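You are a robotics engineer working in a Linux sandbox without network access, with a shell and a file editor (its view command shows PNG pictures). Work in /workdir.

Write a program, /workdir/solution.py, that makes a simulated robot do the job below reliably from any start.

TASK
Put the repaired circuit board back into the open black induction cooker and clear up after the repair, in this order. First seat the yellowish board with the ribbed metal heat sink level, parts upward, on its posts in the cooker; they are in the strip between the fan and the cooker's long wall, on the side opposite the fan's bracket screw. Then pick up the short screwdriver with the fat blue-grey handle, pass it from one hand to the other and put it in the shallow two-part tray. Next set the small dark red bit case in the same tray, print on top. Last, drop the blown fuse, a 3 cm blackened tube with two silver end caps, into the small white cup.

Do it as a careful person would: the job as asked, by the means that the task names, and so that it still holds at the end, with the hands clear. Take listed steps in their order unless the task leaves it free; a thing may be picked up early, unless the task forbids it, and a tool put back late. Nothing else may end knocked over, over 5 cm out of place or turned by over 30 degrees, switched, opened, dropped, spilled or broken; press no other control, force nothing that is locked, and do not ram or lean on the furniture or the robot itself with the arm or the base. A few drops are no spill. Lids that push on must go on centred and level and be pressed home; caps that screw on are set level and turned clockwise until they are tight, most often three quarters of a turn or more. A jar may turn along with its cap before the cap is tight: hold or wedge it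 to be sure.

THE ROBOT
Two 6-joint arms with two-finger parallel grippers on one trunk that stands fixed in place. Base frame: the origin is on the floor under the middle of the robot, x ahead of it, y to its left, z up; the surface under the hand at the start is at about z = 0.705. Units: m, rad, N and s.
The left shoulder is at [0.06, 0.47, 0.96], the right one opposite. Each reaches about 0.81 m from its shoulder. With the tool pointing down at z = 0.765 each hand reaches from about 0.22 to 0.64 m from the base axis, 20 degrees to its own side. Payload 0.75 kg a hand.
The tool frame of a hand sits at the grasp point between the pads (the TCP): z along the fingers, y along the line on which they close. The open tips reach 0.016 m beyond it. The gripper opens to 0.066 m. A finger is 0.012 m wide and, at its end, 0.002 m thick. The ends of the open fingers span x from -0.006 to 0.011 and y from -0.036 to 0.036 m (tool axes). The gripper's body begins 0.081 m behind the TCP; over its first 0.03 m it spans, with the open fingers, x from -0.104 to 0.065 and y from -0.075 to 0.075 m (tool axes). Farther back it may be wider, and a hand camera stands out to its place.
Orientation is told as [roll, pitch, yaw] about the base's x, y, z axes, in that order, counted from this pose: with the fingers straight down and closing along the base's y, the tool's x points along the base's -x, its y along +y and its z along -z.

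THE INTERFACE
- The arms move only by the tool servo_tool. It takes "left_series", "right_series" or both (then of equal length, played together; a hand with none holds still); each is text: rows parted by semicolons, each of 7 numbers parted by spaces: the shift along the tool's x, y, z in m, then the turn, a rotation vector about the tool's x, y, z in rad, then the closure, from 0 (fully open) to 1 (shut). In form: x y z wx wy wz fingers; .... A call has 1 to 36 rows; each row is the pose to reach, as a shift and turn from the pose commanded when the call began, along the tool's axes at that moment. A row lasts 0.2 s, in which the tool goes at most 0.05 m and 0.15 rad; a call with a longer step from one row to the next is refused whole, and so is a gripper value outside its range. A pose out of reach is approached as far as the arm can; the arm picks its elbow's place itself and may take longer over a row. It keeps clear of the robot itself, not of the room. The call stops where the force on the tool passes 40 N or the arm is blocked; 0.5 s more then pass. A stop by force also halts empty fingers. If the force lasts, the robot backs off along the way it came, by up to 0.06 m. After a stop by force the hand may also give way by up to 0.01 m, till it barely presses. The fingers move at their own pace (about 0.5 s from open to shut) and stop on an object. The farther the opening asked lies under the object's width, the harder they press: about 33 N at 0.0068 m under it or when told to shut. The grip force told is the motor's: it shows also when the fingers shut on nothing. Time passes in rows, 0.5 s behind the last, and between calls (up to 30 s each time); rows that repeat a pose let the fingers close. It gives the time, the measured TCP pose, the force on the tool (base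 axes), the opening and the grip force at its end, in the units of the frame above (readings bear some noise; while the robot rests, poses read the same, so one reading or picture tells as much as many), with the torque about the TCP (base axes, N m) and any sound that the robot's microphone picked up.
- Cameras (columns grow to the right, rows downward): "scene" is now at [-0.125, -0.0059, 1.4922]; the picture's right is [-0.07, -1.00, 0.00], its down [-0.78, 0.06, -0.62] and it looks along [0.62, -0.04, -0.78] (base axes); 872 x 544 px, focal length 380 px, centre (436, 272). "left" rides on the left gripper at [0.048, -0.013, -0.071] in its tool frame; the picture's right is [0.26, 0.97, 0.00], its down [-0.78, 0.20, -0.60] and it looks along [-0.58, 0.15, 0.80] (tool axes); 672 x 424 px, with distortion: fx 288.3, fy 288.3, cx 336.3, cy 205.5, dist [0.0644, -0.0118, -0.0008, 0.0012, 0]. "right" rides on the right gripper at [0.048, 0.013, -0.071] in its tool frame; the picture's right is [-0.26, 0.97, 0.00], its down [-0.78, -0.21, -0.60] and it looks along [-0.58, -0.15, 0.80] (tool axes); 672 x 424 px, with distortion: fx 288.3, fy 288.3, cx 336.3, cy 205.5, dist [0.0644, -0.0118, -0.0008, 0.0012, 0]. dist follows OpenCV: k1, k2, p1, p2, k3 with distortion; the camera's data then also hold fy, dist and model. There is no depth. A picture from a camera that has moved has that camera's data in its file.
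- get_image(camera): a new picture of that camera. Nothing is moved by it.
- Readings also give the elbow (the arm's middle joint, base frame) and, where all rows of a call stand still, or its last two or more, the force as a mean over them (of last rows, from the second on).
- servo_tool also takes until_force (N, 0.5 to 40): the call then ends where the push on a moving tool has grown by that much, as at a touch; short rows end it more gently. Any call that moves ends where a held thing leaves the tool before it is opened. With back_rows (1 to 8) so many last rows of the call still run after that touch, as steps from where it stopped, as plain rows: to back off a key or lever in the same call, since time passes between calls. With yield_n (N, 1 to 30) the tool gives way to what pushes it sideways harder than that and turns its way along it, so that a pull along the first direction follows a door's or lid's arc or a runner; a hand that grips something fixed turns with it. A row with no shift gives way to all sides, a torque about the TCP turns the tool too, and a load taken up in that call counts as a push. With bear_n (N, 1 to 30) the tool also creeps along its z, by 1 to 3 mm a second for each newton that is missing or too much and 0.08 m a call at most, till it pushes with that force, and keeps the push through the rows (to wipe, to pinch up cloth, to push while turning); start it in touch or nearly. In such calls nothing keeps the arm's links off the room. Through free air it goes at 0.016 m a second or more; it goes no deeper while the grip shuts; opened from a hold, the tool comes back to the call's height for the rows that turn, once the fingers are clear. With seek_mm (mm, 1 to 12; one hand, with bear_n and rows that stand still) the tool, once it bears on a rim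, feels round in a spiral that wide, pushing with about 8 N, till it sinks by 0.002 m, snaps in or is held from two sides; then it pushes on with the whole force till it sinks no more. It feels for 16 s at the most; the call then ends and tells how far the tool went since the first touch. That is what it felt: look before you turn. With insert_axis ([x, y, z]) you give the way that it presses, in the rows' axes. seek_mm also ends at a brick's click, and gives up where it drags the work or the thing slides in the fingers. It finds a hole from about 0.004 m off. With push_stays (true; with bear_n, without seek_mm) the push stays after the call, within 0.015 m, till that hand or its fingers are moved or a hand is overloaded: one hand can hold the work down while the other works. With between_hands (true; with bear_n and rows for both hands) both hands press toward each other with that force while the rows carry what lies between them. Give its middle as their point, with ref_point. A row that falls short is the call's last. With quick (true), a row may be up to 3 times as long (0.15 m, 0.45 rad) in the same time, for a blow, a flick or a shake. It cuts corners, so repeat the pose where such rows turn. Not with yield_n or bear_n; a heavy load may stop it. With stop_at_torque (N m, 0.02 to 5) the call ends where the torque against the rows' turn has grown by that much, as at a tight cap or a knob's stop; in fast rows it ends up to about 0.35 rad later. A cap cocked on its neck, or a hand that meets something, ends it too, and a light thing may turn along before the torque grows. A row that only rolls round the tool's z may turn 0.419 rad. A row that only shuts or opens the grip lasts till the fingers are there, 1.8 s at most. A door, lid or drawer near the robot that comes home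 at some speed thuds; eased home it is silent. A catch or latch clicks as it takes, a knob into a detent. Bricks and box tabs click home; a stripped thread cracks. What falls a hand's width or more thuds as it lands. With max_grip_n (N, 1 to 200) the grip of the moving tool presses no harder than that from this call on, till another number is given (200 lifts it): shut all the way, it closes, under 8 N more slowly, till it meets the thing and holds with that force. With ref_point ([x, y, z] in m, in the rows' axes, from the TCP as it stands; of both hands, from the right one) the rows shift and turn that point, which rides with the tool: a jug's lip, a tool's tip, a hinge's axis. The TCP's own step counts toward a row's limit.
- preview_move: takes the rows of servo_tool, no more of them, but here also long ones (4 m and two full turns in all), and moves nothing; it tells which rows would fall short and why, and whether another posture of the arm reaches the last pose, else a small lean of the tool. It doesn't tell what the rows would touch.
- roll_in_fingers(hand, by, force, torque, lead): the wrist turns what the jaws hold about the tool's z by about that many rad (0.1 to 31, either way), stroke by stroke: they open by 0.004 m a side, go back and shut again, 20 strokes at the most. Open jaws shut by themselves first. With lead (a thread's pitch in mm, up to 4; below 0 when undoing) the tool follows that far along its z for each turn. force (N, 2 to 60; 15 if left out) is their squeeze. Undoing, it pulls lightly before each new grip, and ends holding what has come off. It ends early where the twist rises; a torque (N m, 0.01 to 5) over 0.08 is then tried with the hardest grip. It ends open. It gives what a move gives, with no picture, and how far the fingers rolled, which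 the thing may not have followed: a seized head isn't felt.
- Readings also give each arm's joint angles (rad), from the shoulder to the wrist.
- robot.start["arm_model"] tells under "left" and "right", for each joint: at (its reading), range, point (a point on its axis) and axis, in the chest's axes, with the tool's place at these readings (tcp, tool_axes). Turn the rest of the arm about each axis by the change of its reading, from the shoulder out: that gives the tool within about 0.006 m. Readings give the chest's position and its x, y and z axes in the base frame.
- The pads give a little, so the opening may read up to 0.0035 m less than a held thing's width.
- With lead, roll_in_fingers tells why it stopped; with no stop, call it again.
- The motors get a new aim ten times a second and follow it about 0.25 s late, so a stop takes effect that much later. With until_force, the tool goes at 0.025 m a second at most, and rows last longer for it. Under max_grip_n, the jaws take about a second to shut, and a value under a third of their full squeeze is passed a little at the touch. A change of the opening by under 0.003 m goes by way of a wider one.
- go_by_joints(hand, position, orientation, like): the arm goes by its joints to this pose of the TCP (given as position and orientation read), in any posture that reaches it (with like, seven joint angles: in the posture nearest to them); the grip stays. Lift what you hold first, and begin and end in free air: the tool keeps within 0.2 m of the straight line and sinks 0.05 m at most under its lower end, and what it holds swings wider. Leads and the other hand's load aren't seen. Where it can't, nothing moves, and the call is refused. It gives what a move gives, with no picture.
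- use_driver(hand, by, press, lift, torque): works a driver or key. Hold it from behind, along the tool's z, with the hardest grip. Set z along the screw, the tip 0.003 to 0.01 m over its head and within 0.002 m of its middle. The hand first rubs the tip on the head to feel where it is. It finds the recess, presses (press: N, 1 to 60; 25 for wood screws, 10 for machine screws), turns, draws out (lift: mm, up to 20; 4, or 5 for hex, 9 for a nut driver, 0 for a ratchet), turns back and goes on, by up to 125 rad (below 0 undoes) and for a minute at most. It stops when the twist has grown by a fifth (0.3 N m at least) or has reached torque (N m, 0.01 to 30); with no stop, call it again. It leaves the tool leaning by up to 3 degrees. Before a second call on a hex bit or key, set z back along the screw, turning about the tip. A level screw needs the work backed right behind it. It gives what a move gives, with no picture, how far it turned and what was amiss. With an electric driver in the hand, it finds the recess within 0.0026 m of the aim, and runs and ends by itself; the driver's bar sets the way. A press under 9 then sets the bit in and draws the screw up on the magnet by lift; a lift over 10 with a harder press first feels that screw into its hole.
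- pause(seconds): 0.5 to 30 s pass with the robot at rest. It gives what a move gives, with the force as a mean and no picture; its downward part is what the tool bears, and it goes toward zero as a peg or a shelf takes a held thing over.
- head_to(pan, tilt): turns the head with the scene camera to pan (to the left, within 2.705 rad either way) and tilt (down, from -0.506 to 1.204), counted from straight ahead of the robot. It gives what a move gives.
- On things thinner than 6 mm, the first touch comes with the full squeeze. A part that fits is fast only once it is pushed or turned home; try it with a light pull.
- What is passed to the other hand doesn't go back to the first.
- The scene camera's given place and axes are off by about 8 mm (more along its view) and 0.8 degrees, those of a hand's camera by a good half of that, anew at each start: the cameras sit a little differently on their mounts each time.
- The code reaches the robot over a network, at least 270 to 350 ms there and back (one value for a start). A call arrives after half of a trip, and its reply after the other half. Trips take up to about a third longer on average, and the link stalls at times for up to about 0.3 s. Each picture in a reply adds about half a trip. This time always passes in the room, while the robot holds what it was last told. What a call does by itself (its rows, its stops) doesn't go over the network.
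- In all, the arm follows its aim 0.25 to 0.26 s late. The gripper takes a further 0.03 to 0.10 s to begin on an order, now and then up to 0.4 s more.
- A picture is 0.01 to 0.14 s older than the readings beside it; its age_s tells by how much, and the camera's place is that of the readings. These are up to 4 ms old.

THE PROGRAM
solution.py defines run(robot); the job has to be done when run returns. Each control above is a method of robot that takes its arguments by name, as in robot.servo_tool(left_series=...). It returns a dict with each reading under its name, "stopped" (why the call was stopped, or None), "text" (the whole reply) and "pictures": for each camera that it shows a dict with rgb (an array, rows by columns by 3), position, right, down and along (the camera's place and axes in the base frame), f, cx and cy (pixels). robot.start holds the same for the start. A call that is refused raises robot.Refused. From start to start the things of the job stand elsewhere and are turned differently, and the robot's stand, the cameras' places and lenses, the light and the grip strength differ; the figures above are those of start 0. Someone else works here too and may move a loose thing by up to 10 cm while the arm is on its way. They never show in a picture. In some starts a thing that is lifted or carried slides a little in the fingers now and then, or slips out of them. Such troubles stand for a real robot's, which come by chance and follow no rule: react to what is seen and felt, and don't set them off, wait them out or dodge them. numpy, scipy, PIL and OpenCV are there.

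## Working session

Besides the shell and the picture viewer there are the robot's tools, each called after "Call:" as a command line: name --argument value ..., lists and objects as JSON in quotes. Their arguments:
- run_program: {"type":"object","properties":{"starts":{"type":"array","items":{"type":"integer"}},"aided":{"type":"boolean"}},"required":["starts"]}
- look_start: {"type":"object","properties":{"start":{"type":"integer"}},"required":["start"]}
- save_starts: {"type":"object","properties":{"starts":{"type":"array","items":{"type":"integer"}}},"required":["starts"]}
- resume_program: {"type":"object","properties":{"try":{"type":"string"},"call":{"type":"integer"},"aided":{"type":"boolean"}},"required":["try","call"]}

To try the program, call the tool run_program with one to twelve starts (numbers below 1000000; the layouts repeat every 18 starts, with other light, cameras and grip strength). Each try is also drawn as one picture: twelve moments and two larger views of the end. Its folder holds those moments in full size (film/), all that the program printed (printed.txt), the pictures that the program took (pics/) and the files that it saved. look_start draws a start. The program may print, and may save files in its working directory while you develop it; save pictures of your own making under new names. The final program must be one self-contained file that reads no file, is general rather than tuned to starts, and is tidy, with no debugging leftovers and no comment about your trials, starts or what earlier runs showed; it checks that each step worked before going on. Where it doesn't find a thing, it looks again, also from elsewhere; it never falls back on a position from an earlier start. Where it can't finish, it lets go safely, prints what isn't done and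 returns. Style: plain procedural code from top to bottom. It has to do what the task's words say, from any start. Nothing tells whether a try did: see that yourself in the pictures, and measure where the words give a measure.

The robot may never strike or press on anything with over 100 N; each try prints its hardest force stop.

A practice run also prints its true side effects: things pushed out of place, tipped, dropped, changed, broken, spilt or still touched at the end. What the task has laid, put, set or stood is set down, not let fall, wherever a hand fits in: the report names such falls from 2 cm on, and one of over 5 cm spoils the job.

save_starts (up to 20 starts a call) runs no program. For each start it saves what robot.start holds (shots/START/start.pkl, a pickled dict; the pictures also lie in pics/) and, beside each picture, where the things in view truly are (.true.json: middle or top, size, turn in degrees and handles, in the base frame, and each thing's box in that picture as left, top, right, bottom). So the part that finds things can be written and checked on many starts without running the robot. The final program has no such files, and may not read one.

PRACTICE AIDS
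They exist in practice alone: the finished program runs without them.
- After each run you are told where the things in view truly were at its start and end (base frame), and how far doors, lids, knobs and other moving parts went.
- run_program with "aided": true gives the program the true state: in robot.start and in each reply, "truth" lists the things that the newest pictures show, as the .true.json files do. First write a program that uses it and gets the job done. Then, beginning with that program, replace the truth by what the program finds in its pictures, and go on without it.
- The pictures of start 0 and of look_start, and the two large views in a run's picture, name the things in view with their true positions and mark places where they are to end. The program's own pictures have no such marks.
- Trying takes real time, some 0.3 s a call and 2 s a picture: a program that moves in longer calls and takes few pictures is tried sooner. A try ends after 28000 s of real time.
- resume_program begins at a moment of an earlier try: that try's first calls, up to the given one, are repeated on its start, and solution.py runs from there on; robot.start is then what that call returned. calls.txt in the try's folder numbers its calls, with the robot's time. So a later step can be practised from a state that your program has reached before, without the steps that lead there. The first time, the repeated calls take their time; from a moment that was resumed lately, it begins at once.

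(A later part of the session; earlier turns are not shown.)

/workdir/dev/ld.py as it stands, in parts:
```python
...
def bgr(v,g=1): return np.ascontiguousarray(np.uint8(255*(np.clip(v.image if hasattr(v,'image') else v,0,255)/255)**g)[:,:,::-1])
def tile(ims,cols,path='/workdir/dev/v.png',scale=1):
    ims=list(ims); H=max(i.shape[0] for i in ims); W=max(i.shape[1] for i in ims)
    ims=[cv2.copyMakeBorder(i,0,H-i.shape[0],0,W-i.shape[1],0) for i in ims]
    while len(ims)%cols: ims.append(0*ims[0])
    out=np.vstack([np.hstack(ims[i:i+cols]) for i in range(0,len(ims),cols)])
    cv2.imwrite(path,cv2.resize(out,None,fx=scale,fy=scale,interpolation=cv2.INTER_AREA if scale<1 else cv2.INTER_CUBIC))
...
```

View /workdir/runs/019_start305/film.png

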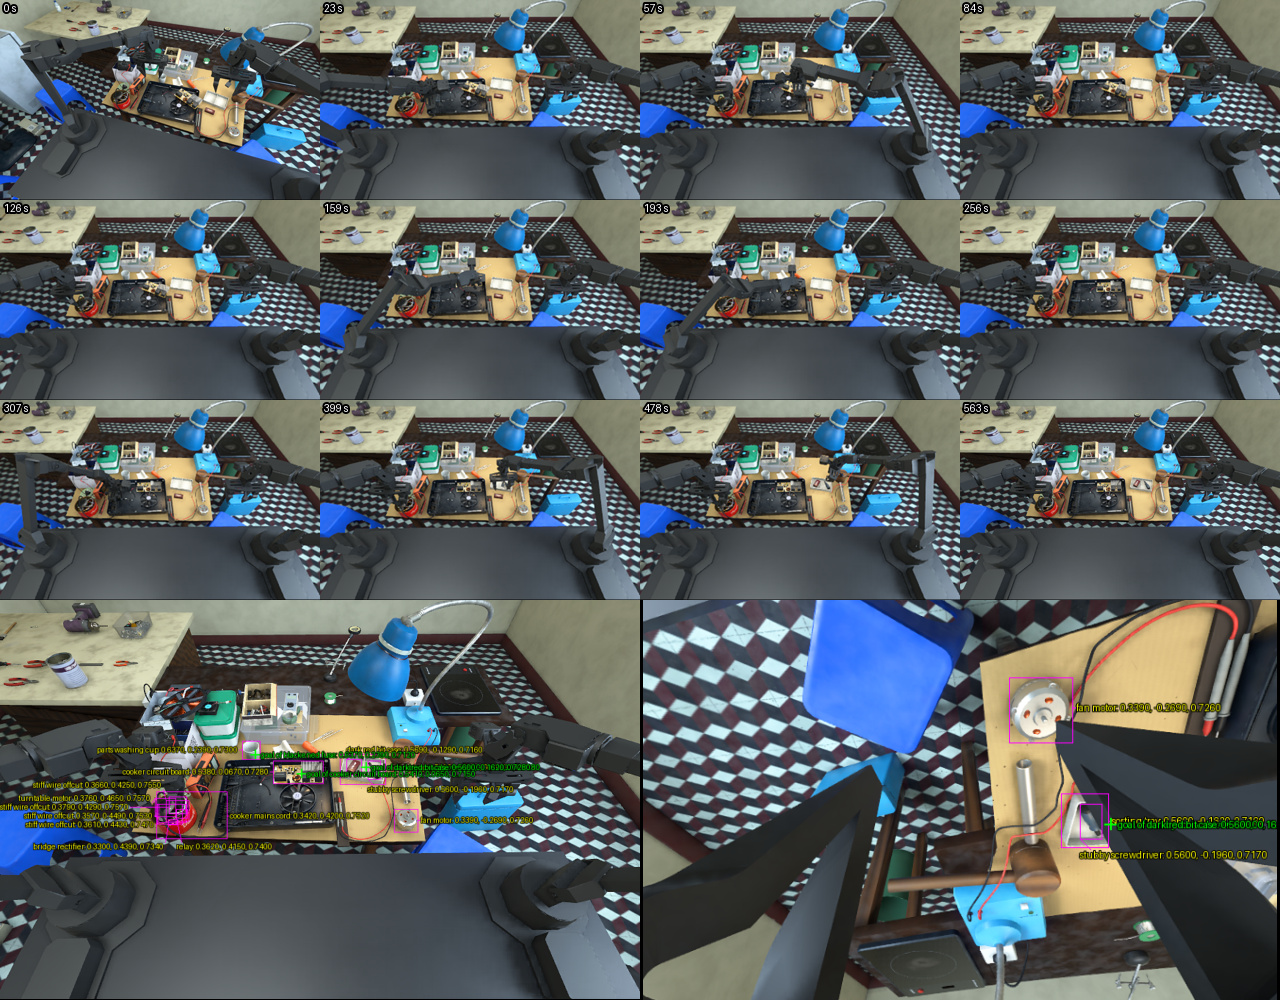

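Call:
run_program --starts '[308,310,311,312,313,314,315,316,317,318]'

```text
start 308: the program ran to its end; ended at 544 s after 185 calls; force stops 0; side effects: none; picture: runs/020_start308/film.png
truly, at the start (base frame, m): cooker circuit board middle [0.496, -0.029, 0.756], turned -116.0 degrees; stubby screwdriver middle [0.422, 0.218, 0.717], turned -90.0 degrees; sorting tray middle [0.519, -0.234, 0.716], turned 1.0 degrees; dark red bit case middle [0.329, -0.165, 0.713], turned 8.0 degrees; blackened fuse middle [0.43, 0.139, 0.716], turned -90.0 degrees; parts washing cup middle [0.64, 0.19, 0.73], turned -90.0 degrees; red-tipped tester probe middle [0.388, -0.123, 0.716], turned 3.0 degrees; black-tipped tester probe middle [0.386, -0.11, 0.716], turned 3.0 degrees; flat steel bar middle [0.362, -0.122, 0.708], turned -178.0 degrees; lamp shade middle [0.655, -0.242, 1.047], turned to -0.0 degrees (shut -25.0, open 25.0); red tester lead middle [0.477, -0.311, 0.733]; fan motor middle [0.339, -0.32, 0.726], turned -70.0 degrees; black tester lead middle [0.461, -0.323, 0.731]; fan bracket screw middle [0.367, 0.023, 0.729], turned -88.0 degrees; round steel tube middle [0.493, -0.344, 0.716], turned -2.0 degrees; induction cooker base middle [0.448, 0.084, 0.725], turned -88.0 degrees
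truly, at the end (base frame, m): cooker circuit board middle [0.542, 0.017, 0.728], turned -89.0 degrees; cooker's board posts top [0.541, 0.015, 0.715], turned -88.0 degrees; stubby screwdriver middle [0.567, -0.236, 0.717], turned -58.0 degrees; sorting tray middle [0.519, -0.234, 0.716], turned 1.0 degrees; dark red bit case middle [0.485, -0.232, 0.716], turned 1.0 degrees; parts washing cup middle [0.64, 0.19, 0.73], turned -90.0 degrees; cooker mains cord middle [0.342, 0.37, 0.752]; stiff wire offcut middle [0.366, 0.375, 0.755], turned -5.0 degrees; stiff wire offcut middle [0.357, 0.398, 0.753], turned -9.0 degrees; stiff wire offcut middle [0.379, 0.379, 0.757], turned 53.0 degrees; stiff wire offcut middle [0.361, 0.393, 0.747], turned 128.0 degrees; bridge rectifier middle [0.331, 0.389, 0.734], turned -119.0 degrees; relay middle [0.362, 0.365, 0.74], turned -103.0 degrees; turntable motor middle [0.376, 0.415, 0.757], turned -81.0 degrees; fan motor middle [0.339, -0.32, 0.726], turned -70.0 degrees; red biscuit tin middle [0.363, 0.393, 0.737], turned -90.0 degrees
truly, parts that move: lamp shade turns from -25 (shut) to 25 (open) degrees: -0 at the start, -0 to -0 on the way, -0 at the end; cooker fan rotor turns from 0 (shut) to 360 (open) degrees: -0 at the start, -0 to -0 on the way, 0 at the end; digital multimeter dial turns from 0 (shut) to 135 (open) degrees: -0 at the start, -0 to -0 on the way, -0 at the end; torch switch slides from 0 (shut) to 5 (open) mm: 0 at the start, 0 to 0 on the way, 0 at the end; small fan rotor turns from 0 (shut) to 360 (open) degrees: 0 at the start, 0 to 0 on the way, 0 at the end

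start 310: the program ran to its end; ended at 738 s after 240 calls; force stops 0; side effects: none; picture: runs/020_start310/film.png
truly, at the start (base frame, m): cooker circuit board middle [0.496, -0.029, 0.756], turned -116.0 degrees; stubby screwdriver middle [0.421, 0.218, 0.717], turned -90.0 degrees; sorting tray middle [0.606, -0.195, 0.716], turned -3.0 degrees; dark red bit case middle [0.452, -0.253, 0.713], turned 25.0 degrees; blackened fuse middle [0.43, 0.139, 0.716], turned -90.0 degrees; parts washing cup middle [0.64, 0.19, 0.73], turned -90.0 degrees; lamp shade middle [0.655, -0.242, 1.047], turned to -0.0 degrees (shut -25.0, open 25.0); black tester lead middle [0.461, -0.323, 0.731]; red tester lead middle [0.477, -0.312, 0.73]; fan motor middle [0.339, -0.319, 0.726], turned -70.0 degrees; red-tipped tester probe middle [0.388, -0.123, 0.716], turned 3.0 degrees; digital multimeter dial middle [0.503, 0.317, 0.743], turned to -0.0 degrees (shut 0.0, open 135.0); stiff wire offcut middle [0.366, 0.375, 0.755], turned -5.0 degrees; black-tipped tester probe middle [0.386, -0.11, 0.716], turned 3.0 degrees; stiff wire offcut middle [0.379, 0.379, 0.757], turned 53.0 degrees; cooker mains cord middle [0.342, 0.37, 0.752]
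truly, at the end (base frame, m): cooker circuit board middle [0.543, 0.015, 0.728], turned -89.0 degrees; cooker's board posts top [0.541, 0.015, 0.715], turned -88.0 degrees; stubby screwdriver middle [0.66, -0.194, 0.717], turned 68.0 degrees; sorting tray middle [0.606, -0.195, 0.716], turned -3.0 degrees; dark red bit case middle [0.575, -0.199, 0.716], turned -63.0 degrees; blackened fuse middle [0.638, 0.191, 0.712], turned -10.0 degrees; parts washing cup middle [0.64, 0.19, 0.73], turned -90.0 degrees; cooker mains cord middle [0.342, 0.37, 0.752]; stiff wire offcut middle [0.366, 0.375, 0.755], turned -5.0 degrees; stiff wire offcut middle [0.357, 0.399, 0.753], turned -9.0 degrees; bridge rectifier middle [0.33, 0.389, 0.734], turned -119.0 degrees; stiff wire offcut middle [0.361, 0.393, 0.747], turned 128.0 degrees; stiff wire offcut middle [0.379, 0.379, 0.757], turned 53.0 degrees; relay middle [0.362, 0.365, 0.74], turned -103.0 degrees; turntable motor middle [0.376, 0.415, 0.757], turned -81.0 degrees; fan motor middle [0.339, -0.319, 0.726], turned -70.0 degrees
truly, parts that move: lamp shade turns from -25 (shut) to 25 (open) degrees: -0 at the start, -0 to -0 on the way, -0 at the end; digital multimeter dial turns from 0 (shut) to 135 (open) degrees: -0 at the start, -0 to -0 on the way, -0 at the end; cooker fan rotor turns from 0 (shut) to 360 (open) degrees: -0 at the start, -0 to -0 on the way, 0 at the end; torch switch slides from 0 (shut) to 5 (open) mm: 0 at the start, 0 to 0 on the way, 0 at the end; lamp switch slides from 0 (shut) to 8 (open) mm: 8 at the start, 8 to 8 on the way, 8 at the end; small fan rotor turns from 0 (shut) to 360 (open) degrees: 0 at the start, 0 to 0 on the way, 0 at the end

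start 311: the program ran to its end; ended at 552 s after 203 calls; force stops 0; side effects: none; picture: runs/020_start311/film.png
truly, at the start (base frame, m): cooker circuit board middle [0.496, 0.021, 0.756], turned -116.0 degrees; cooker's board posts top [0.541, 0.065, 0.715], turned -88.0 degrees; stubby screwdriver middle [0.421, 0.268, 0.717], turned -90.0 degrees; sorting tray middle [0.548, -0.162, 0.716], turned -100.0 degrees; dark red bit case middle [0.438, -0.129, 0.713], turned -41.0 degrees; blackened fuse middle [0.43, 0.189, 0.716], turned -90.0 degrees; parts washing cup middle [0.64, 0.24, 0.73], turned -90.0 degrees; fan bracket screw middle [0.367, 0.073, 0.729], turned -88.0 degrees; induction cooker base middle [0.448, 0.134, 0.725], turned -88.0 degrees; cooker fan rotor middle [0.431, 0.066, 0.718], turned to -0.0 degrees (shut 0.0, open 360.0); red meter probe middle [0.369, 0.355, 0.71], turned 176.0 degrees; stiff wire offcut middle [0.366, 0.425, 0.755], turned -5.0 degrees; cooker mains cord middle [0.342, 0.42, 0.752]; black meter probe middle [0.374, 0.364, 0.71], turned 174.0 degrees; digital multimeter dial middle [0.503, 0.367, 0.743], turned to -0.0 degrees (shut 0.0, open 135.0); stiff wire offcut middle [0.379, 0.429, 0.757], turned 53.0 degrees
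truly, at the end (base frame, m): cooker circuit board middle [0.541, 0.064, 0.728], turned -88.0 degrees; cooker's board posts top [0.542, 0.065, 0.715], turned -88.0 degrees; stubby screwdriver middle [0.549, -0.195, 0.717], turned 17.0 degrees; sorting tray middle [0.548, -0.16, 0.716], turned -100.0 degrees; dark red bit case middle [0.556, -0.122, 0.716], turned -10.0 degrees; parts washing cup middle [0.64, 0.24, 0.73], turned -90.0 degrees; cooker mains cord middle [0.342, 0.42, 0.752]; stiff wire offcut middle [0.366, 0.425, 0.755], turned -5.0 degrees; stiff wire offcut middle [0.379, 0.429, 0.757], turned 53.0 degrees; relay middle [0.362, 0.415, 0.74], turned -103.0 degrees; stiff wire offcut middle [0.357, 0.449, 0.753], turned -9.0 degrees; stiff wire offcut middle [0.361, 0.443, 0.747], turned 128.0 degrees; fan motor middle [0.339, -0.269, 0.726], turned -70.0 degrees; turntable motor middle [0.376, 0.465, 0.757], turned -81.0 degrees; red biscuit tin middle [0.363, 0.443, 0.737], turned -90.0 degrees; red meter probe middle [0.369, 0.355, 0.71], turned 176.0 degrees
truly, parts that move: cooker fan rotor turns from 0 (shut) to 360 (open) degrees: -0 at the start, -0 to -0 on the way, 0 at the end; digital multimeter dial turns from 0 (shut) to 135 (open) degrees: -0 at the start, -0 to -0 on the way, -0 at the end; torch switch slides from 0 (shut) to 5 (open) mm: 0 at the start, 0 to 0 on the way, 0 at the end; clamp meter jaw lever turns from 0 (shut) to 24 (open) degrees: -0 at the start, -0 to -0 on the way, -0 at the end; small fan rotor turns from 0 (shut) to 360 (open) degrees: 0 at the start, 0 to 0 on the way, 0 at the end

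start 312: the program ran to its end; ended at 559 s after 185 calls; force stops 0; side effects: none; picture: runs/020_start312/film.png
truly, at the start (base frame, m): cooker circuit board middle [0.546, -0.079, 0.756], turned -116.0 degrees; cooker's board posts top [0.591, -0.035, 0.715], turned -88.0 degrees; stubby screwdriver middle [0.471, 0.168, 0.717], turned -90.0 degrees; sorting tray middle [0.55, -0.28, 0.716], turned -90.0 degrees; dark red bit case middle [0.432, -0.235, 0.713], turned 64.0 degrees; blackened fuse middle [0.48, 0.089, 0.716], turned -90.0 degrees; parts washing cup middle [0.69, 0.14, 0.73], turned -90.0 degrees; cooker mains cord middle [0.392, 0.32, 0.752]; fan bracket screw middle [0.417, -0.027, 0.729], turned -88.0 degrees; stiff wire offcut middle [0.416, 0.325, 0.755], turned -5.0 degrees; red meter probe middle [0.419, 0.255, 0.71], turned 176.0 degrees; relay middle [0.412, 0.315, 0.74], turned -103.0 degrees; stiff wire offcut middle [0.429, 0.329, 0.757], turned 53.0 degrees; black meter probe middle [0.424, 0.264, 0.71], turned 174.0 degrees; stiff wire offcut middle [0.411, 0.343, 0.747], turned 128.0 degrees; stiff wire offcut middle [0.407, 0.349, 0.753], turned -9.0 degrees
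truly, at the end (base frame, m): cooker circuit board middle [0.593, -0.035, 0.728], turned -87.0 degrees; cooker's board posts top [0.592, -0.035, 0.715], turned -88.0 degrees; stubby screwdriver middle [0.552, -0.252, 0.717], turned -28.0 degrees; sorting tray middle [0.549, -0.286, 0.716], turned -90.0 degrees; dark red bit case middle [0.547, -0.326, 0.72], turned -13.0 degrees; blackened fuse middle [0.68, 0.136, 0.712], turned -87.0 degrees; parts washing cup middle [0.688, 0.14, 0.73], turned -90.0 degrees; cooker mains cord middle [0.392, 0.32, 0.752]; stiff wire offcut middle [0.407, 0.349, 0.753], turned -9.0 degrees; stiff wire offcut middle [0.416, 0.325, 0.755], turned -5.0 degrees; stiff wire offcut middle [0.411, 0.343, 0.747], turned 128.0 degrees; turntable motor middle [0.426, 0.365, 0.757], turned -81.0 degrees; stiff wire offcut middle [0.429, 0.329, 0.757], turned 53.0 degrees; relay middle [0.412, 0.315, 0.74], turned -103.0 degrees; fan motor middle [0.389, -0.369, 0.726], turned -70.0 degrees; red biscuit tin middle [0.413, 0.343, 0.737], turned -90.0 degrees
truly, parts that move: cooker fan rotor turns from 0 (shut) to 360 (open) degrees: -0 at the start, -0 to -0 on the way, -0 at the end; digital multimeter dial turns from 0 (shut) to 135 (open) degrees: -0 at the start, -0 to -0 on the way, -0 at the end; torch switch slides from 0 (shut) to 5 (open) mm: 0 at the start, 0 to 0 on the way, 0 at the end; lamp shade turns from -25 (shut) to 25 (open) degrees: -0 at the start, -0 to -0 on the way, -0 at the end; lamp switch slides from 0 (shut) to 8 (open) mm: 8 at the start, 8 to 8 on the way, 8 at the end; needle multimeter dial turns from 0 (shut) to 80 (open) degrees: 0 at the start, 0 to 0 on the way, 0 at the end; small fan rotor turns from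 0 (shut) to 360 (open) degrees: 0 at the start, 0 to 0 on the way, 0 at the end

start 313: the program ran to its end; ended at 546 s after 196 calls; force stops 0; side effects: none; picture: runs/020_start313/film.png
truly, at the start (base frame, m): cooker circuit board middle [0.496, -0.079, 0.756], turned -116.0 degrees; cooker's board posts top [0.541, -0.035, 0.715], turned -88.0 degrees; stubby screwdriver middle [0.422, 0.168, 0.717], turned -90.0 degrees; sorting tray middle [0.538, -0.255, 0.716], turned -83.0 degrees; dark red bit case middle [0.331, -0.273, 0.713], turned 53.0 degrees; blackened fuse middle [0.43, 0.089, 0.716], turned -90.0 degrees; parts washing cup middle [0.64, 0.14, 0.73], turned -90.0 degrees; lamp shade middle [0.655, -0.292, 1.047], turned to -0.0 degrees (shut -25.0, open 25.0); fan bracket screw middle [0.367, -0.027, 0.729], turned -88.0 degrees; induction cooker base middle [0.448, 0.034, 0.725], turned -88.0 degrees; black tester lead middle [0.461, -0.373, 0.731]; red tester lead middle [0.472, -0.365, 0.729]; cooker fan rotor middle [0.431, -0.034, 0.718], turned to 0.0 degrees (shut 0.0, open 360.0); fan motor middle [0.339, -0.37, 0.726], turned -70.0 degrees; red meter probe middle [0.369, 0.255, 0.71], turned 176.0 degrees; cooker mains cord middle [0.342, 0.32, 0.752]
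truly, at the end (base frame, m): cooker circuit board middle [0.542, -0.036, 0.728], turned -87.0 degrees; cooker's board posts top [0.541, -0.035, 0.715], turned -88.0 degrees; stubby screwdriver middle [0.547, -0.289, 0.717], turned 37.0 degrees; sorting tray middle [0.538, -0.254, 0.716], turned -83.0 degrees; dark red bit case middle [0.525, -0.22, 0.716], turned -32.0 degrees; blackened fuse middle [0.64, 0.149, 0.712], turned 10.0 degrees; parts washing cup middle [0.64, 0.14, 0.73], turned -90.0 degrees; cooker mains cord middle [0.342, 0.32, 0.752]; stiff wire offcut middle [0.357, 0.348, 0.753], turned -9.0 degrees; stiff wire offcut middle [0.366, 0.325, 0.755], turned -5.0 degrees; stiff wire offcut middle [0.361, 0.343, 0.747], turned 128.0 degrees; bridge rectifier middle [0.331, 0.339, 0.734], turned -119.0 degrees; turntable motor middle [0.376, 0.365, 0.757], turned -81.0 degrees; stiff wire offcut middle [0.379, 0.329, 0.757], turned 53.0 degrees; relay middle [0.362, 0.315, 0.74], turned -103.0 degrees; fan motor middle [0.339, -0.37, 0.726], turned -70.0 degrees
truly, parts that move: lamp shade turns from -25 (shut) to 25 (open) degrees: -0 at the start, -0 to -0 on the way, -0 at the end; cooker fan rotor turns from 0 (shut) to 360 (open) degrees: 0 at the start, 0 to 0 on the way, 0 at the end; digital multimeter dial turns from 0 (shut) to 135 (open) degrees: -0 at the start, -0 to -0 on the way, -0 at the end; torch switch slides from 0 (shut) to 5 (open) mm: 0 at the start, 0 to 0 on the way, 0 at the end; small fan rotor turns from 0 (shut) to 360 (open) degrees: 0 at the start, 0 to 0 on the way, 0 at the end

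start 314: the program ran to its end; ended at 560 s after 193 calls; force stops 0; side effects: none; picture: runs/020_start314/film.png
truly, at the start (base frame, m): cooker circuit board middle [0.546, 0.021, 0.756], turned -116.0 degrees; cooker's board posts top [0.591, 0.065, 0.715], turned -88.0 degrees; stubby screwdriver middle [0.471, 0.268, 0.717], turned -90.0 degrees; sorting tray middle [0.573, -0.144, 0.716], turned 88.0 degrees; dark red bit case middle [0.428, -0.133, 0.713], turned 18.0 degrees; blackened fuse middle [0.48, 0.189, 0.716], turned -90.0 degrees; parts washing cup middle [0.69, 0.24, 0.73], turned -90.0 degrees; fan bracket screw middle [0.417, 0.073, 0.729], turned -88.0 degrees; induction cooker base middle [0.498, 0.134, 0.725], turned -88.0 degrees; cooker fan rotor middle [0.481, 0.066, 0.718], turned to -0.0 degrees (shut 0.0, open 360.0); red meter probe middle [0.419, 0.355, 0.71], turned 176.0 degrees; cooker mains cord middle [0.392, 0.42, 0.752]; black meter probe middle [0.424, 0.364, 0.71], turned 174.0 degrees; stiff wire offcut middle [0.416, 0.425, 0.755], turned -5.0 degrees; relay middle [0.412, 0.415, 0.74], turned -103.0 degrees; red-tipped tester probe middle [0.438, -0.073, 0.716], turned 3.0 degrees
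truly, at the end (base frame, m): cooker circuit board middle [0.593, 0.066, 0.728], turned -88.0 degrees; cooker's board posts top [0.591, 0.065, 0.715], turned -88.0 degrees; stubby screwdriver middle [0.577, -0.107, 0.717], turned 25.0 degrees; sorting tray middle [0.572, -0.144, 0.716], turned 89.0 degrees; dark red bit case middle [0.574, -0.181, 0.716], turned -22.0 degrees; blackened fuse middle [0.686, 0.24, 0.712], turned -59.0 degrees; parts washing cup middle [0.687, 0.24, 0.73], turned -92.0 degrees; cooker mains cord middle [0.392, 0.42, 0.752]; stiff wire offcut middle [0.416, 0.425, 0.755], turned -5.0 degrees; relay middle [0.412, 0.415, 0.74], turned -103.0 degrees; stiff wire offcut middle [0.407, 0.449, 0.753], turned -9.0 degrees; stiff wire offcut middle [0.411, 0.443, 0.747], turned 128.0 degrees; stiff wire offcut middle [0.429, 0.429, 0.757], turned 53.0 degrees; fan motor middle [0.389, -0.269, 0.726], turned -70.0 degrees; turntable motor middle [0.426, 0.465, 0.757], turned -81.0 degrees; ceramic terminal middle [0.4, 0.473, 0.737], turned 143.0 degrees
truly, parts that move: cooker fan rotor turns from 0 (shut) to 360 (open) degrees: -0 at the start, -0 to -0 on the way, -0 at the end; torch switch slides from 0 (shut) to 5 (open) mm: 0 at the start, 0 to 0 on the way, 0 at the end; digital multimeter dial turns from 0 (shut) to 135 (open) degrees: -0 at the start, -0 to -0 on the way, -0 at the end; clamp meter jaw lever turns from 0 (shut) to 24 (open) degrees: -0 at the start, -0 to -0 on the way, -0 at the end; lamp shade turns from -25 (shut) to 25 (open) degrees: -0 at the start, -0 to -0 on the way, -0 at the end; lamp switch slides from 0 (shut) to 8 (open) mm: 8 at the start, 8 to 8 on the way, 8 at the end; small fan rotor turns from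 0 (shut) to 360 (open) degrees: 0 at the start, 0 to 0 on the way, 0 at the end

start 315: the program ran to its end; ended at 518 s after 178 calls; force stops 0; side effects: none; picture: runs/020_start315/film.png
truly, at the start (base frame, m): cooker circuit board middle [0.496, -0.079, 0.756], turned -116.0 degrees; cooker's board posts top [0.541, -0.035, 0.715], turned -88.0 degrees; stubby screwdriver middle [0.421, 0.168, 0.717], turned -90.0 degrees; sorting tray middle [0.478, -0.289, 0.716], turned -180.0 degrees; dark red bit case middle [0.355, -0.216, 0.713], turned 176.0 degrees; blackened fuse middle [0.43, 0.089, 0.716], turned -90.0 degrees; parts washing cup middle [0.64, 0.129, 0.73], turned -93.0 degrees; fan bracket screw middle [0.367, -0.027, 0.729], turned -88.0 degrees; induction cooker base middle [0.448, 0.034, 0.725], turned -88.0 degrees; cooker mains cord middle [0.342, 0.32, 0.752]; stiff wire offcut middle [0.366, 0.325, 0.755], turned -5.0 degrees; red meter probe middle [0.369, 0.255, 0.71], turned 176.0 degrees; black-tipped tester probe middle [0.386, -0.16, 0.716], turned 3.0 degrees; red-tipped tester probe middle [0.388, -0.173, 0.716], turned 3.0 degrees; black meter probe middle [0.374, 0.264, 0.71], turned 174.0 degrees; relay middle [0.362, 0.315, 0.74], turned -103.0 degrees
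truly, at the end (base frame, m): cooker circuit board middle [0.542, -0.034, 0.728], turned -88.0 degrees; cooker's board posts top [0.541, -0.035, 0.715], turned -88.0 degrees; stubby screwdriver middle [0.522, -0.292, 0.717], turned -61.0 degrees; sorting tray middle [0.477, -0.289, 0.716], turned -180.0 degrees; dark red bit case middle [0.443, -0.281, 0.716], turned -179.0 degrees; blackened fuse middle [0.638, 0.13, 0.712], turned -90.0 degrees; parts washing cup middle [0.638, 0.129, 0.73], turned -93.0 degrees; cooker mains cord middle [0.342, 0.32, 0.752]; stiff wire offcut middle [0.357, 0.349, 0.753], turned -9.0 degrees; stiff wire offcut middle [0.366, 0.325, 0.755], turned -5.0 degrees; bridge rectifier middle [0.33, 0.339, 0.734], turned -119.0 degrees; stiff wire offcut middle [0.361, 0.343, 0.747], turned 128.0 degrees; turntable motor middle [0.376, 0.365, 0.757], turned -81.0 degrees; stiff wire offcut middle [0.379, 0.329, 0.757], turned 53.0 degrees; ceramic terminal middle [0.35, 0.373, 0.737], turned 143.0 degrees; relay middle [0.362, 0.315, 0.74], turned -103.0 degrees
truly, parts that move: digital multimeter dial turns from 0 (shut) to 135 (open) degrees: -0 at the start, -0 to -0 on the way, -0 at the end; cooker fan rotor turns from 0 (shut) to 360 (open) degrees: -0 at the start, -0 to -0 on the way, 0 at the end; torch switch slides from 0 (shut) to 5 (open) mm: 0 at the start, 0 to 0 on the way, 0 at the end; small fan rotor turns from 0 (shut) to 360 (open) degrees: 0 at the start, 0 to 0 on the way, 0 at the end

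start 316: the program ran to its end; ended at 551 s after 191 calls; force stops 0; side effects: none; picture: runs/020_start316/film.png
truly, at the start (base frame, m): cooker circuit board middle [0.446, 0.021, 0.756], turned -116.0 degrees; cooker's board posts top [0.491, 0.065, 0.715], turned -88.0 degrees; stubby screwdriver middle [0.371, 0.268, 0.717], turned -90.0 degrees; sorting tray middle [0.45, -0.18, 0.716], turned -90.0 degrees; dark red bit case middle [0.356, -0.167, 0.713], turned 87.0 degrees; blackened fuse middle [0.38, 0.189, 0.716], turned -90.0 degrees; parts washing cup middle [0.59, 0.24, 0.73], turned -90.0 degrees; lamp shade middle [0.605, -0.192, 1.047], turned to -0.0 degrees (shut -25.0, open 25.0); red-tipped tester probe middle [0.338, -0.073, 0.716], turned 3.0 degrees; black-tipped tester probe middle [0.336, -0.06, 0.716], turned 3.0 degrees; flat steel bar middle [0.312, -0.072, 0.708], turned -178.0 degrees; red tester lead middle [0.427, -0.262, 0.732]; black tester lead middle [0.411, -0.273, 0.732]; induction cooker base middle [0.398, 0.134, 0.725], turned -88.0 degrees; fan motor middle [0.289, -0.269, 0.726], turned -70.0 degrees; round steel tube middle [0.443, -0.294, 0.716], turned -2.0 degrees
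truly, at the end (base frame, m): cooker circuit board middle [0.491, 0.066, 0.728], turned -88.0 degrees; cooker's board posts top [0.491, 0.065, 0.715], turned -88.0 degrees; stubby screwdriver middle [0.447, -0.197, 0.717], turned 170.0 degrees; sorting tray middle [0.448, -0.183, 0.716], turned -90.0 degrees; dark red bit case middle [0.446, -0.145, 0.716], turned 150.0 degrees; blackened fuse middle [0.587, 0.238, 0.712], turned -22.0 degrees; parts washing cup middle [0.59, 0.24, 0.73], turned -90.0 degrees; cooker mains cord middle [0.292, 0.42, 0.752]; stiff wire offcut middle [0.316, 0.425, 0.755], turned -5.0 degrees; stiff wire offcut middle [0.329, 0.429, 0.757], turned 53.0 degrees; relay middle [0.312, 0.415, 0.74], turned -103.0 degrees; stiff wire offcut middle [0.307, 0.449, 0.753], turned -9.0 degrees; stiff wire offcut middle [0.311, 0.443, 0.747], turned 128.0 degrees; bridge rectifier middle [0.28, 0.439, 0.734], turned -119.0 degrees; turntable motor middle [0.326, 0.465, 0.757], turned -81.0 degrees; fan motor middle [0.289, -0.269, 0.726], turned -70.0 degrees
truly, parts that move: lamp shade turns from -25 (shut) to 25 (open) degrees: -0 at the start, -0 to -0 on the way, -0 at the end; cooker fan rotor turns from 0 (shut) to 360 (open) degrees: -0 at the start, -0 to -0 on the way, 0 at the end; torch switch slides from 0 (shut) to 5 (open) mm: 0 at the start, 0 to 0 on the way, 0 at the end; digital multimeter dial turns from 0 (shut) to 135 (open) degrees: -0 at the start, -0 to -0 on the way, -0 at the end; clamp meter jaw lever turns from 0 (shut) to 24 (open) degrees: -0 at the start, -0 to -0 on the way, -0 at the end; small fan rotor turns from 0 (shut) to 360 (open) degrees: 0 at the start, 0 to 0 on the way, 0 at the end

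start 317: the program ran to its end; ended at 553 s after 198 calls; force stops 0; side effects: none; picture: runs/020_start317/film.png
truly, at the start (base frame, m): cooker circuit board middle [0.496, -0.079, 0.756], turned -116.0 degrees; stubby screwdriver middle [0.422, 0.168, 0.717], turned -90.0 degrees; sorting tray middle [0.513, -0.287, 0.716], turned -6.0 degrees; dark red bit case middle [0.347, -0.247, 0.713], turned 56.0 degrees; blackened fuse middle [0.43, 0.089, 0.716], turned -90.0 degrees; parts washing cup middle [0.642, 0.121, 0.73], turned 172.0 degrees; red-tipped tester probe middle [0.388, -0.173, 0.716], turned 3.0 degrees; black-tipped tester probe middle [0.386, -0.16, 0.716], turned 3.0 degrees; flat steel bar middle [0.362, -0.172, 0.708], turned -178.0 degrees; lamp shade middle [0.655, -0.292, 1.047], turned to -0.0 degrees (shut -25.0, open 25.0); fan bracket screw middle [0.367, -0.027, 0.729], turned -88.0 degrees; cooker fan rotor middle [0.431, -0.034, 0.718], turned to -0.0 degrees (shut 0.0, open 360.0); fan motor middle [0.339, -0.37, 0.726], turned -70.0 degrees; red tester lead middle [0.477, -0.362, 0.733]; black tester lead middle [0.461, -0.373, 0.731]; induction cooker base middle [0.448, 0.034, 0.725], turned -88.0 degrees
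truly, at the end (base frame, m): cooker circuit board middle [0.541, -0.035, 0.728], turned -88.0 degrees; cooker's board posts top [0.541, -0.035, 0.715], turned -88.0 degrees; stubby screwdriver middle [0.556, -0.293, 0.717], turned -76.0 degrees; sorting tray middle [0.513, -0.287, 0.716], turned -6.0 degrees; dark red bit case middle [0.479, -0.281, 0.716], turned -5.0 degrees; blackened fuse middle [0.638, 0.119, 0.712], turned -8.0 degrees; parts washing cup middle [0.64, 0.121, 0.73], turned 172.0 degrees; cooker mains cord middle [0.342, 0.32, 0.752]; stiff wire offcut middle [0.357, 0.348, 0.753], turned -9.0 degrees; stiff wire offcut middle [0.366, 0.325, 0.755], turned -5.0 degrees; bridge rectifier middle [0.331, 0.339, 0.734], turned -119.0 degrees; stiff wire offcut middle [0.361, 0.343, 0.747], turned 128.0 degrees; turntable motor middle [0.376, 0.365, 0.757], turned -81.0 degrees; stiff wire offcut middle [0.379, 0.329, 0.757], turned 53.0 degrees; ceramic terminal middle [0.35, 0.373, 0.737], turned 143.0 degrees; relay middle [0.362, 0.315, 0.74], turned -103.0 degrees
truly, parts that move: lamp shade turns from -25 (shut) to 25 (open) degrees: -0 at the start, -0 to -0 on the way, -0 at the end; cooker fan rotor turns from 0 (shut) to 360 (open) degrees: -0 at the start, -0 to -0 on the way, 0 at the end; digital multimeter dial turns from 0 (shut) to 135 (open) degrees: -0 at the start, -0 to -0 on the way, -0 at the end; torch switch slides from 0 (shut) to 5 (open) mm: 0 at the start, 0 to 0 on the way, 0 at the end; small fan rotor turns from 0 (shut) to 360 (open) degrees: 0 at the start, 0 to 0 on the way, 0 at the end; clamp meter jaw lever turns from 0 (shut) to 24 (open) degrees: -0 at the start, -0 to -0 on the way, -0 at the end

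start 318: the program ran to its end; ended at 548 s after 201 calls; force stops 0; side effects: none; picture: runs/020_start318/film.png
truly, at the start (base frame, m): cooker circuit board middle [0.496, -0.029, 0.756], turned -116.0 degrees; stubby screwdriver middle [0.422, 0.218, 0.717], turned -90.0 degrees; sorting tray middle [0.551, -0.209, 0.716], turned -2.0 degrees; dark red bit case middle [0.394, -0.218, 0.713], turned -138.0 degrees; blackened fuse middle [0.43, 0.139, 0.716], turned -90.0 degrees; parts washing cup middle [0.64, 0.19, 0.73], turned -90.0 degrees; fan bracket screw middle [0.367, 0.023, 0.729], turned -88.0 degrees; induction cooker base middle [0.448, 0.084, 0.725], turned -88.0 degrees; cooker fan rotor middle [0.431, 0.016, 0.718], turned to -0.0 degrees (shut 0.0, open 360.0); red-tipped tester probe middle [0.388, -0.123, 0.716], turned 3.0 degrees; black-tipped tester probe middle [0.386, -0.11, 0.716], turned 3.0 degrees; flat steel bar middle [0.362, -0.122, 0.708], turned -178.0 degrees; lamp shade middle [0.655, -0.242, 1.047], turned to -0.0 degrees (shut -25.0, open 25.0); red meter probe middle [0.369, 0.305, 0.71], turned 176.0 degrees; fan motor middle [0.339, -0.32, 0.726], turned -70.0 degrees; black meter probe middle [0.374, 0.313, 0.71], turned 174.0 degrees
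truly, at the end (base frame, m): cooker circuit board middle [0.543, 0.016, 0.728], turned -88.0 degrees; cooker's board posts top [0.541, 0.015, 0.715], turned -88.0 degrees; stubby screwdriver middle [0.585, -0.212, 0.717], turned -109.0 degrees; sorting tray middle [0.548, -0.208, 0.716], turned -1.0 degrees; dark red bit case middle [0.511, -0.203, 0.716], turned 179.0 degrees; blackened fuse middle [0.64, 0.19, 0.712], turned -17.0 degrees; parts washing cup middle [0.64, 0.19, 0.73], turned -90.0 degrees; cooker mains cord middle [0.342, 0.37, 0.752]; stiff wire offcut middle [0.366, 0.375, 0.755], turned -5.0 degrees; stiff wire offcut middle [0.357, 0.398, 0.753], turned -9.0 degrees; stiff wire offcut middle [0.379, 0.379, 0.757], turned 53.0 degrees; bridge rectifier middle [0.331, 0.389, 0.734], turned -119.0 degrees; stiff wire offcut middle [0.361, 0.393, 0.747], turned 128.0 degrees; relay middle [0.362, 0.365, 0.74], turned -103.0 degrees; turntable motor middle [0.376, 0.415, 0.757], turned -81.0 degrees; fan motor middle [0.339, -0.32, 0.726], turned -70.0 degrees
truly, parts that move: cooker fan rotor turns from 0 (shut) to 360 (open) degrees: -0 at the start, -0 to -0 on the way, -0 at the end; lamp shade turns from -25 (shut) to 25 (open) degrees: -0 at the start, -0 to -0 on the way, -0 at the end; digital multimeter dial turns from 0 (shut) to 135 (open) degrees: -0 at the start, -0 to -0 on the way, -0 at the end; torch switch slides from 0 (shut) to 5 (open) mm: 0 at the start, 0 to 0 on the way, 0 at the end; small fan rotor turns from 0 (shut) to 360 (open) degrees: 0 at the start, 0 to 0 on the way, 0 at the end
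```

```bash
cd /workdir; for d in runs/020_*; do echo "$d: $(cat $d/printed.txt | tr '\n' '|')"; done; ls runs/020_start312/pics | grep png | tr '\n' ' '; echo; ls runs/020_start308/pics | grep png | tail -5 | tr '\n' ' '; ls runs/020_start311/pics | grep png | tail -5 | tr '\n' ' '; echo; ls runs/020_start310/pics | grep png | tr '\n' ' '; cat runs/020_start312/pics/$(ls runs/020_start312/pics | grep json | tail -1)
```

```text
runs/020_start308: 
runs/020_start310: 
runs/020_start311: 
runs/020_start312: 
runs/020_start313: 
runs/020_start314: 
runs/020_start315: 
runs/020_start316: 
runs/020_start317: 
runs/020_start318: 
000_left.png 000_right.png 000_scene.png 007_scene.png 010_left.png 012_left.png 015_left.png 017_left.png 020_left.png 022_left.png 025_left.png 029_right.png 031_right.png 034_right.png 036_right.png 039_right.png 041_right.png 044_right.png 048_right.png 051_right.png 054_right.png 071_right.png 074_right.png 078_right.png 082_right.png 091_right.png 093_right.png 096_right.png 098_right.png 102_left.png 105_left.png 108_left.png 131_right.png 143_right.png 145_right.png 149_right.png 151_right.png 154_right.png 156_right.png 158_right.png 168_right.png 180_right.png 182_right.png 187_left.png 189_left.png 191_left.png 194_left.png 196_left.png 204_left.png 214_left.png 216_left.png 218_left.png 
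196_left.png 198_left.png 207_left.png 216_left.png 218_left.png 214_left.png 216_left.png 225_left.png 234_left.png 237_left.png 
000_left.png 000_right.png 000_scene.png 007_scene.png 010_left.png 012_left.png 015_left.png 017_left.png 020_left.png 022_left.png 025_left.png 029_right.png 031_right.png 034_right.png 036_right.png 039_right.png 041_right.png 044_right.png 048_right.png 051_right.png 054_right.png 070_right.png 079_right.png 085_right.png 094_right.png 102_right.png 105_right.png 108_right.png 110_right.png 114_left.png 117_left.png 120_left.png 147_right.png 150_right.png 152_right.png 155_right.png 157_right.png 159_right.png 162_right.png 173_right.png 175_right.png 178_right.png 180_right.png 182_right.png 185_right.png 187_right.png 190_right.png 192_right.png 194_right.png 197_right.png 199_right.png 202_right.png 204_right.png 207_right.png 221_right.png 239_right.png 241_right.png 243_right.png 248_left.png 250_left.png 252_left.png 254_left.png 256_left.png 266_left.png 275_left.png 277_left.png {"position": [0.6468, 0.1371, 0.9564], "right": [-0.148, -0.9873, 0.0573], "down": [-0.9886, 0.1492, 0.0189], "along": [-0.0272, -0.0538, -0.9982], "f": 288.3, "cx": 336.3, "cy": 205.5, "fy": 288.3, "dist": [0.0644, -0.0118, -0.0008, 0.0012, 0], "model": "radial", "age_s": 0.046}
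```

```bash
cd /workdir; cat > dev/m2.py <<'E'
"""montage: python dev/m2.py COLS "(x0,y0,x1,y1)" SCALE run/pic ..."""
import sys,cv2,numpy as np
cols=int(sys.argv[1]); x0,y0,x1,y1=eval(sys.argv[2]); s=float(sys.argv[3]); T=[]
for a in sys.argv[4:]:
    r,ps=a.split(':')
    for p in ps.split(','):
        import glob
        f=glob.glob('/workdir/runs/%s/pics/%s_*.png'%(r,p.zfill(3)))[0]
        im=cv2.resize(cv2.imread(f)[y0:y1,x0:x1],None,fx=s,fy=s,interpolation=cv2.INTER_CUBIC)
        cv2.putText(im,r[-3:]+':'+p,(3,14),0,0.5,(0,255,255),1); T.append(im)
while len(T)%cols: T.append(0*T[0])
cv2.imwrite('/workdir/dev/v.png',np.vstack([np.hstack(T[i:i+cols]) for i in range(0,len(T),cols)]))
E
python dev/m2.py 3 "(190,40,490,300)" 1.6 020_start312:143,145,154,156,168,180,182 020_start308:218 020_start311:237; cp dev/v.png dev/v1.png
python dev/m2.py 4 "(170,30,510,320)" 1.1 020_start310:147,150,152,155,157,159,162,173,175,178,180,182,185,187,190,192,194,197,199,202,204,207,221,239
```

```text
(no output)
```

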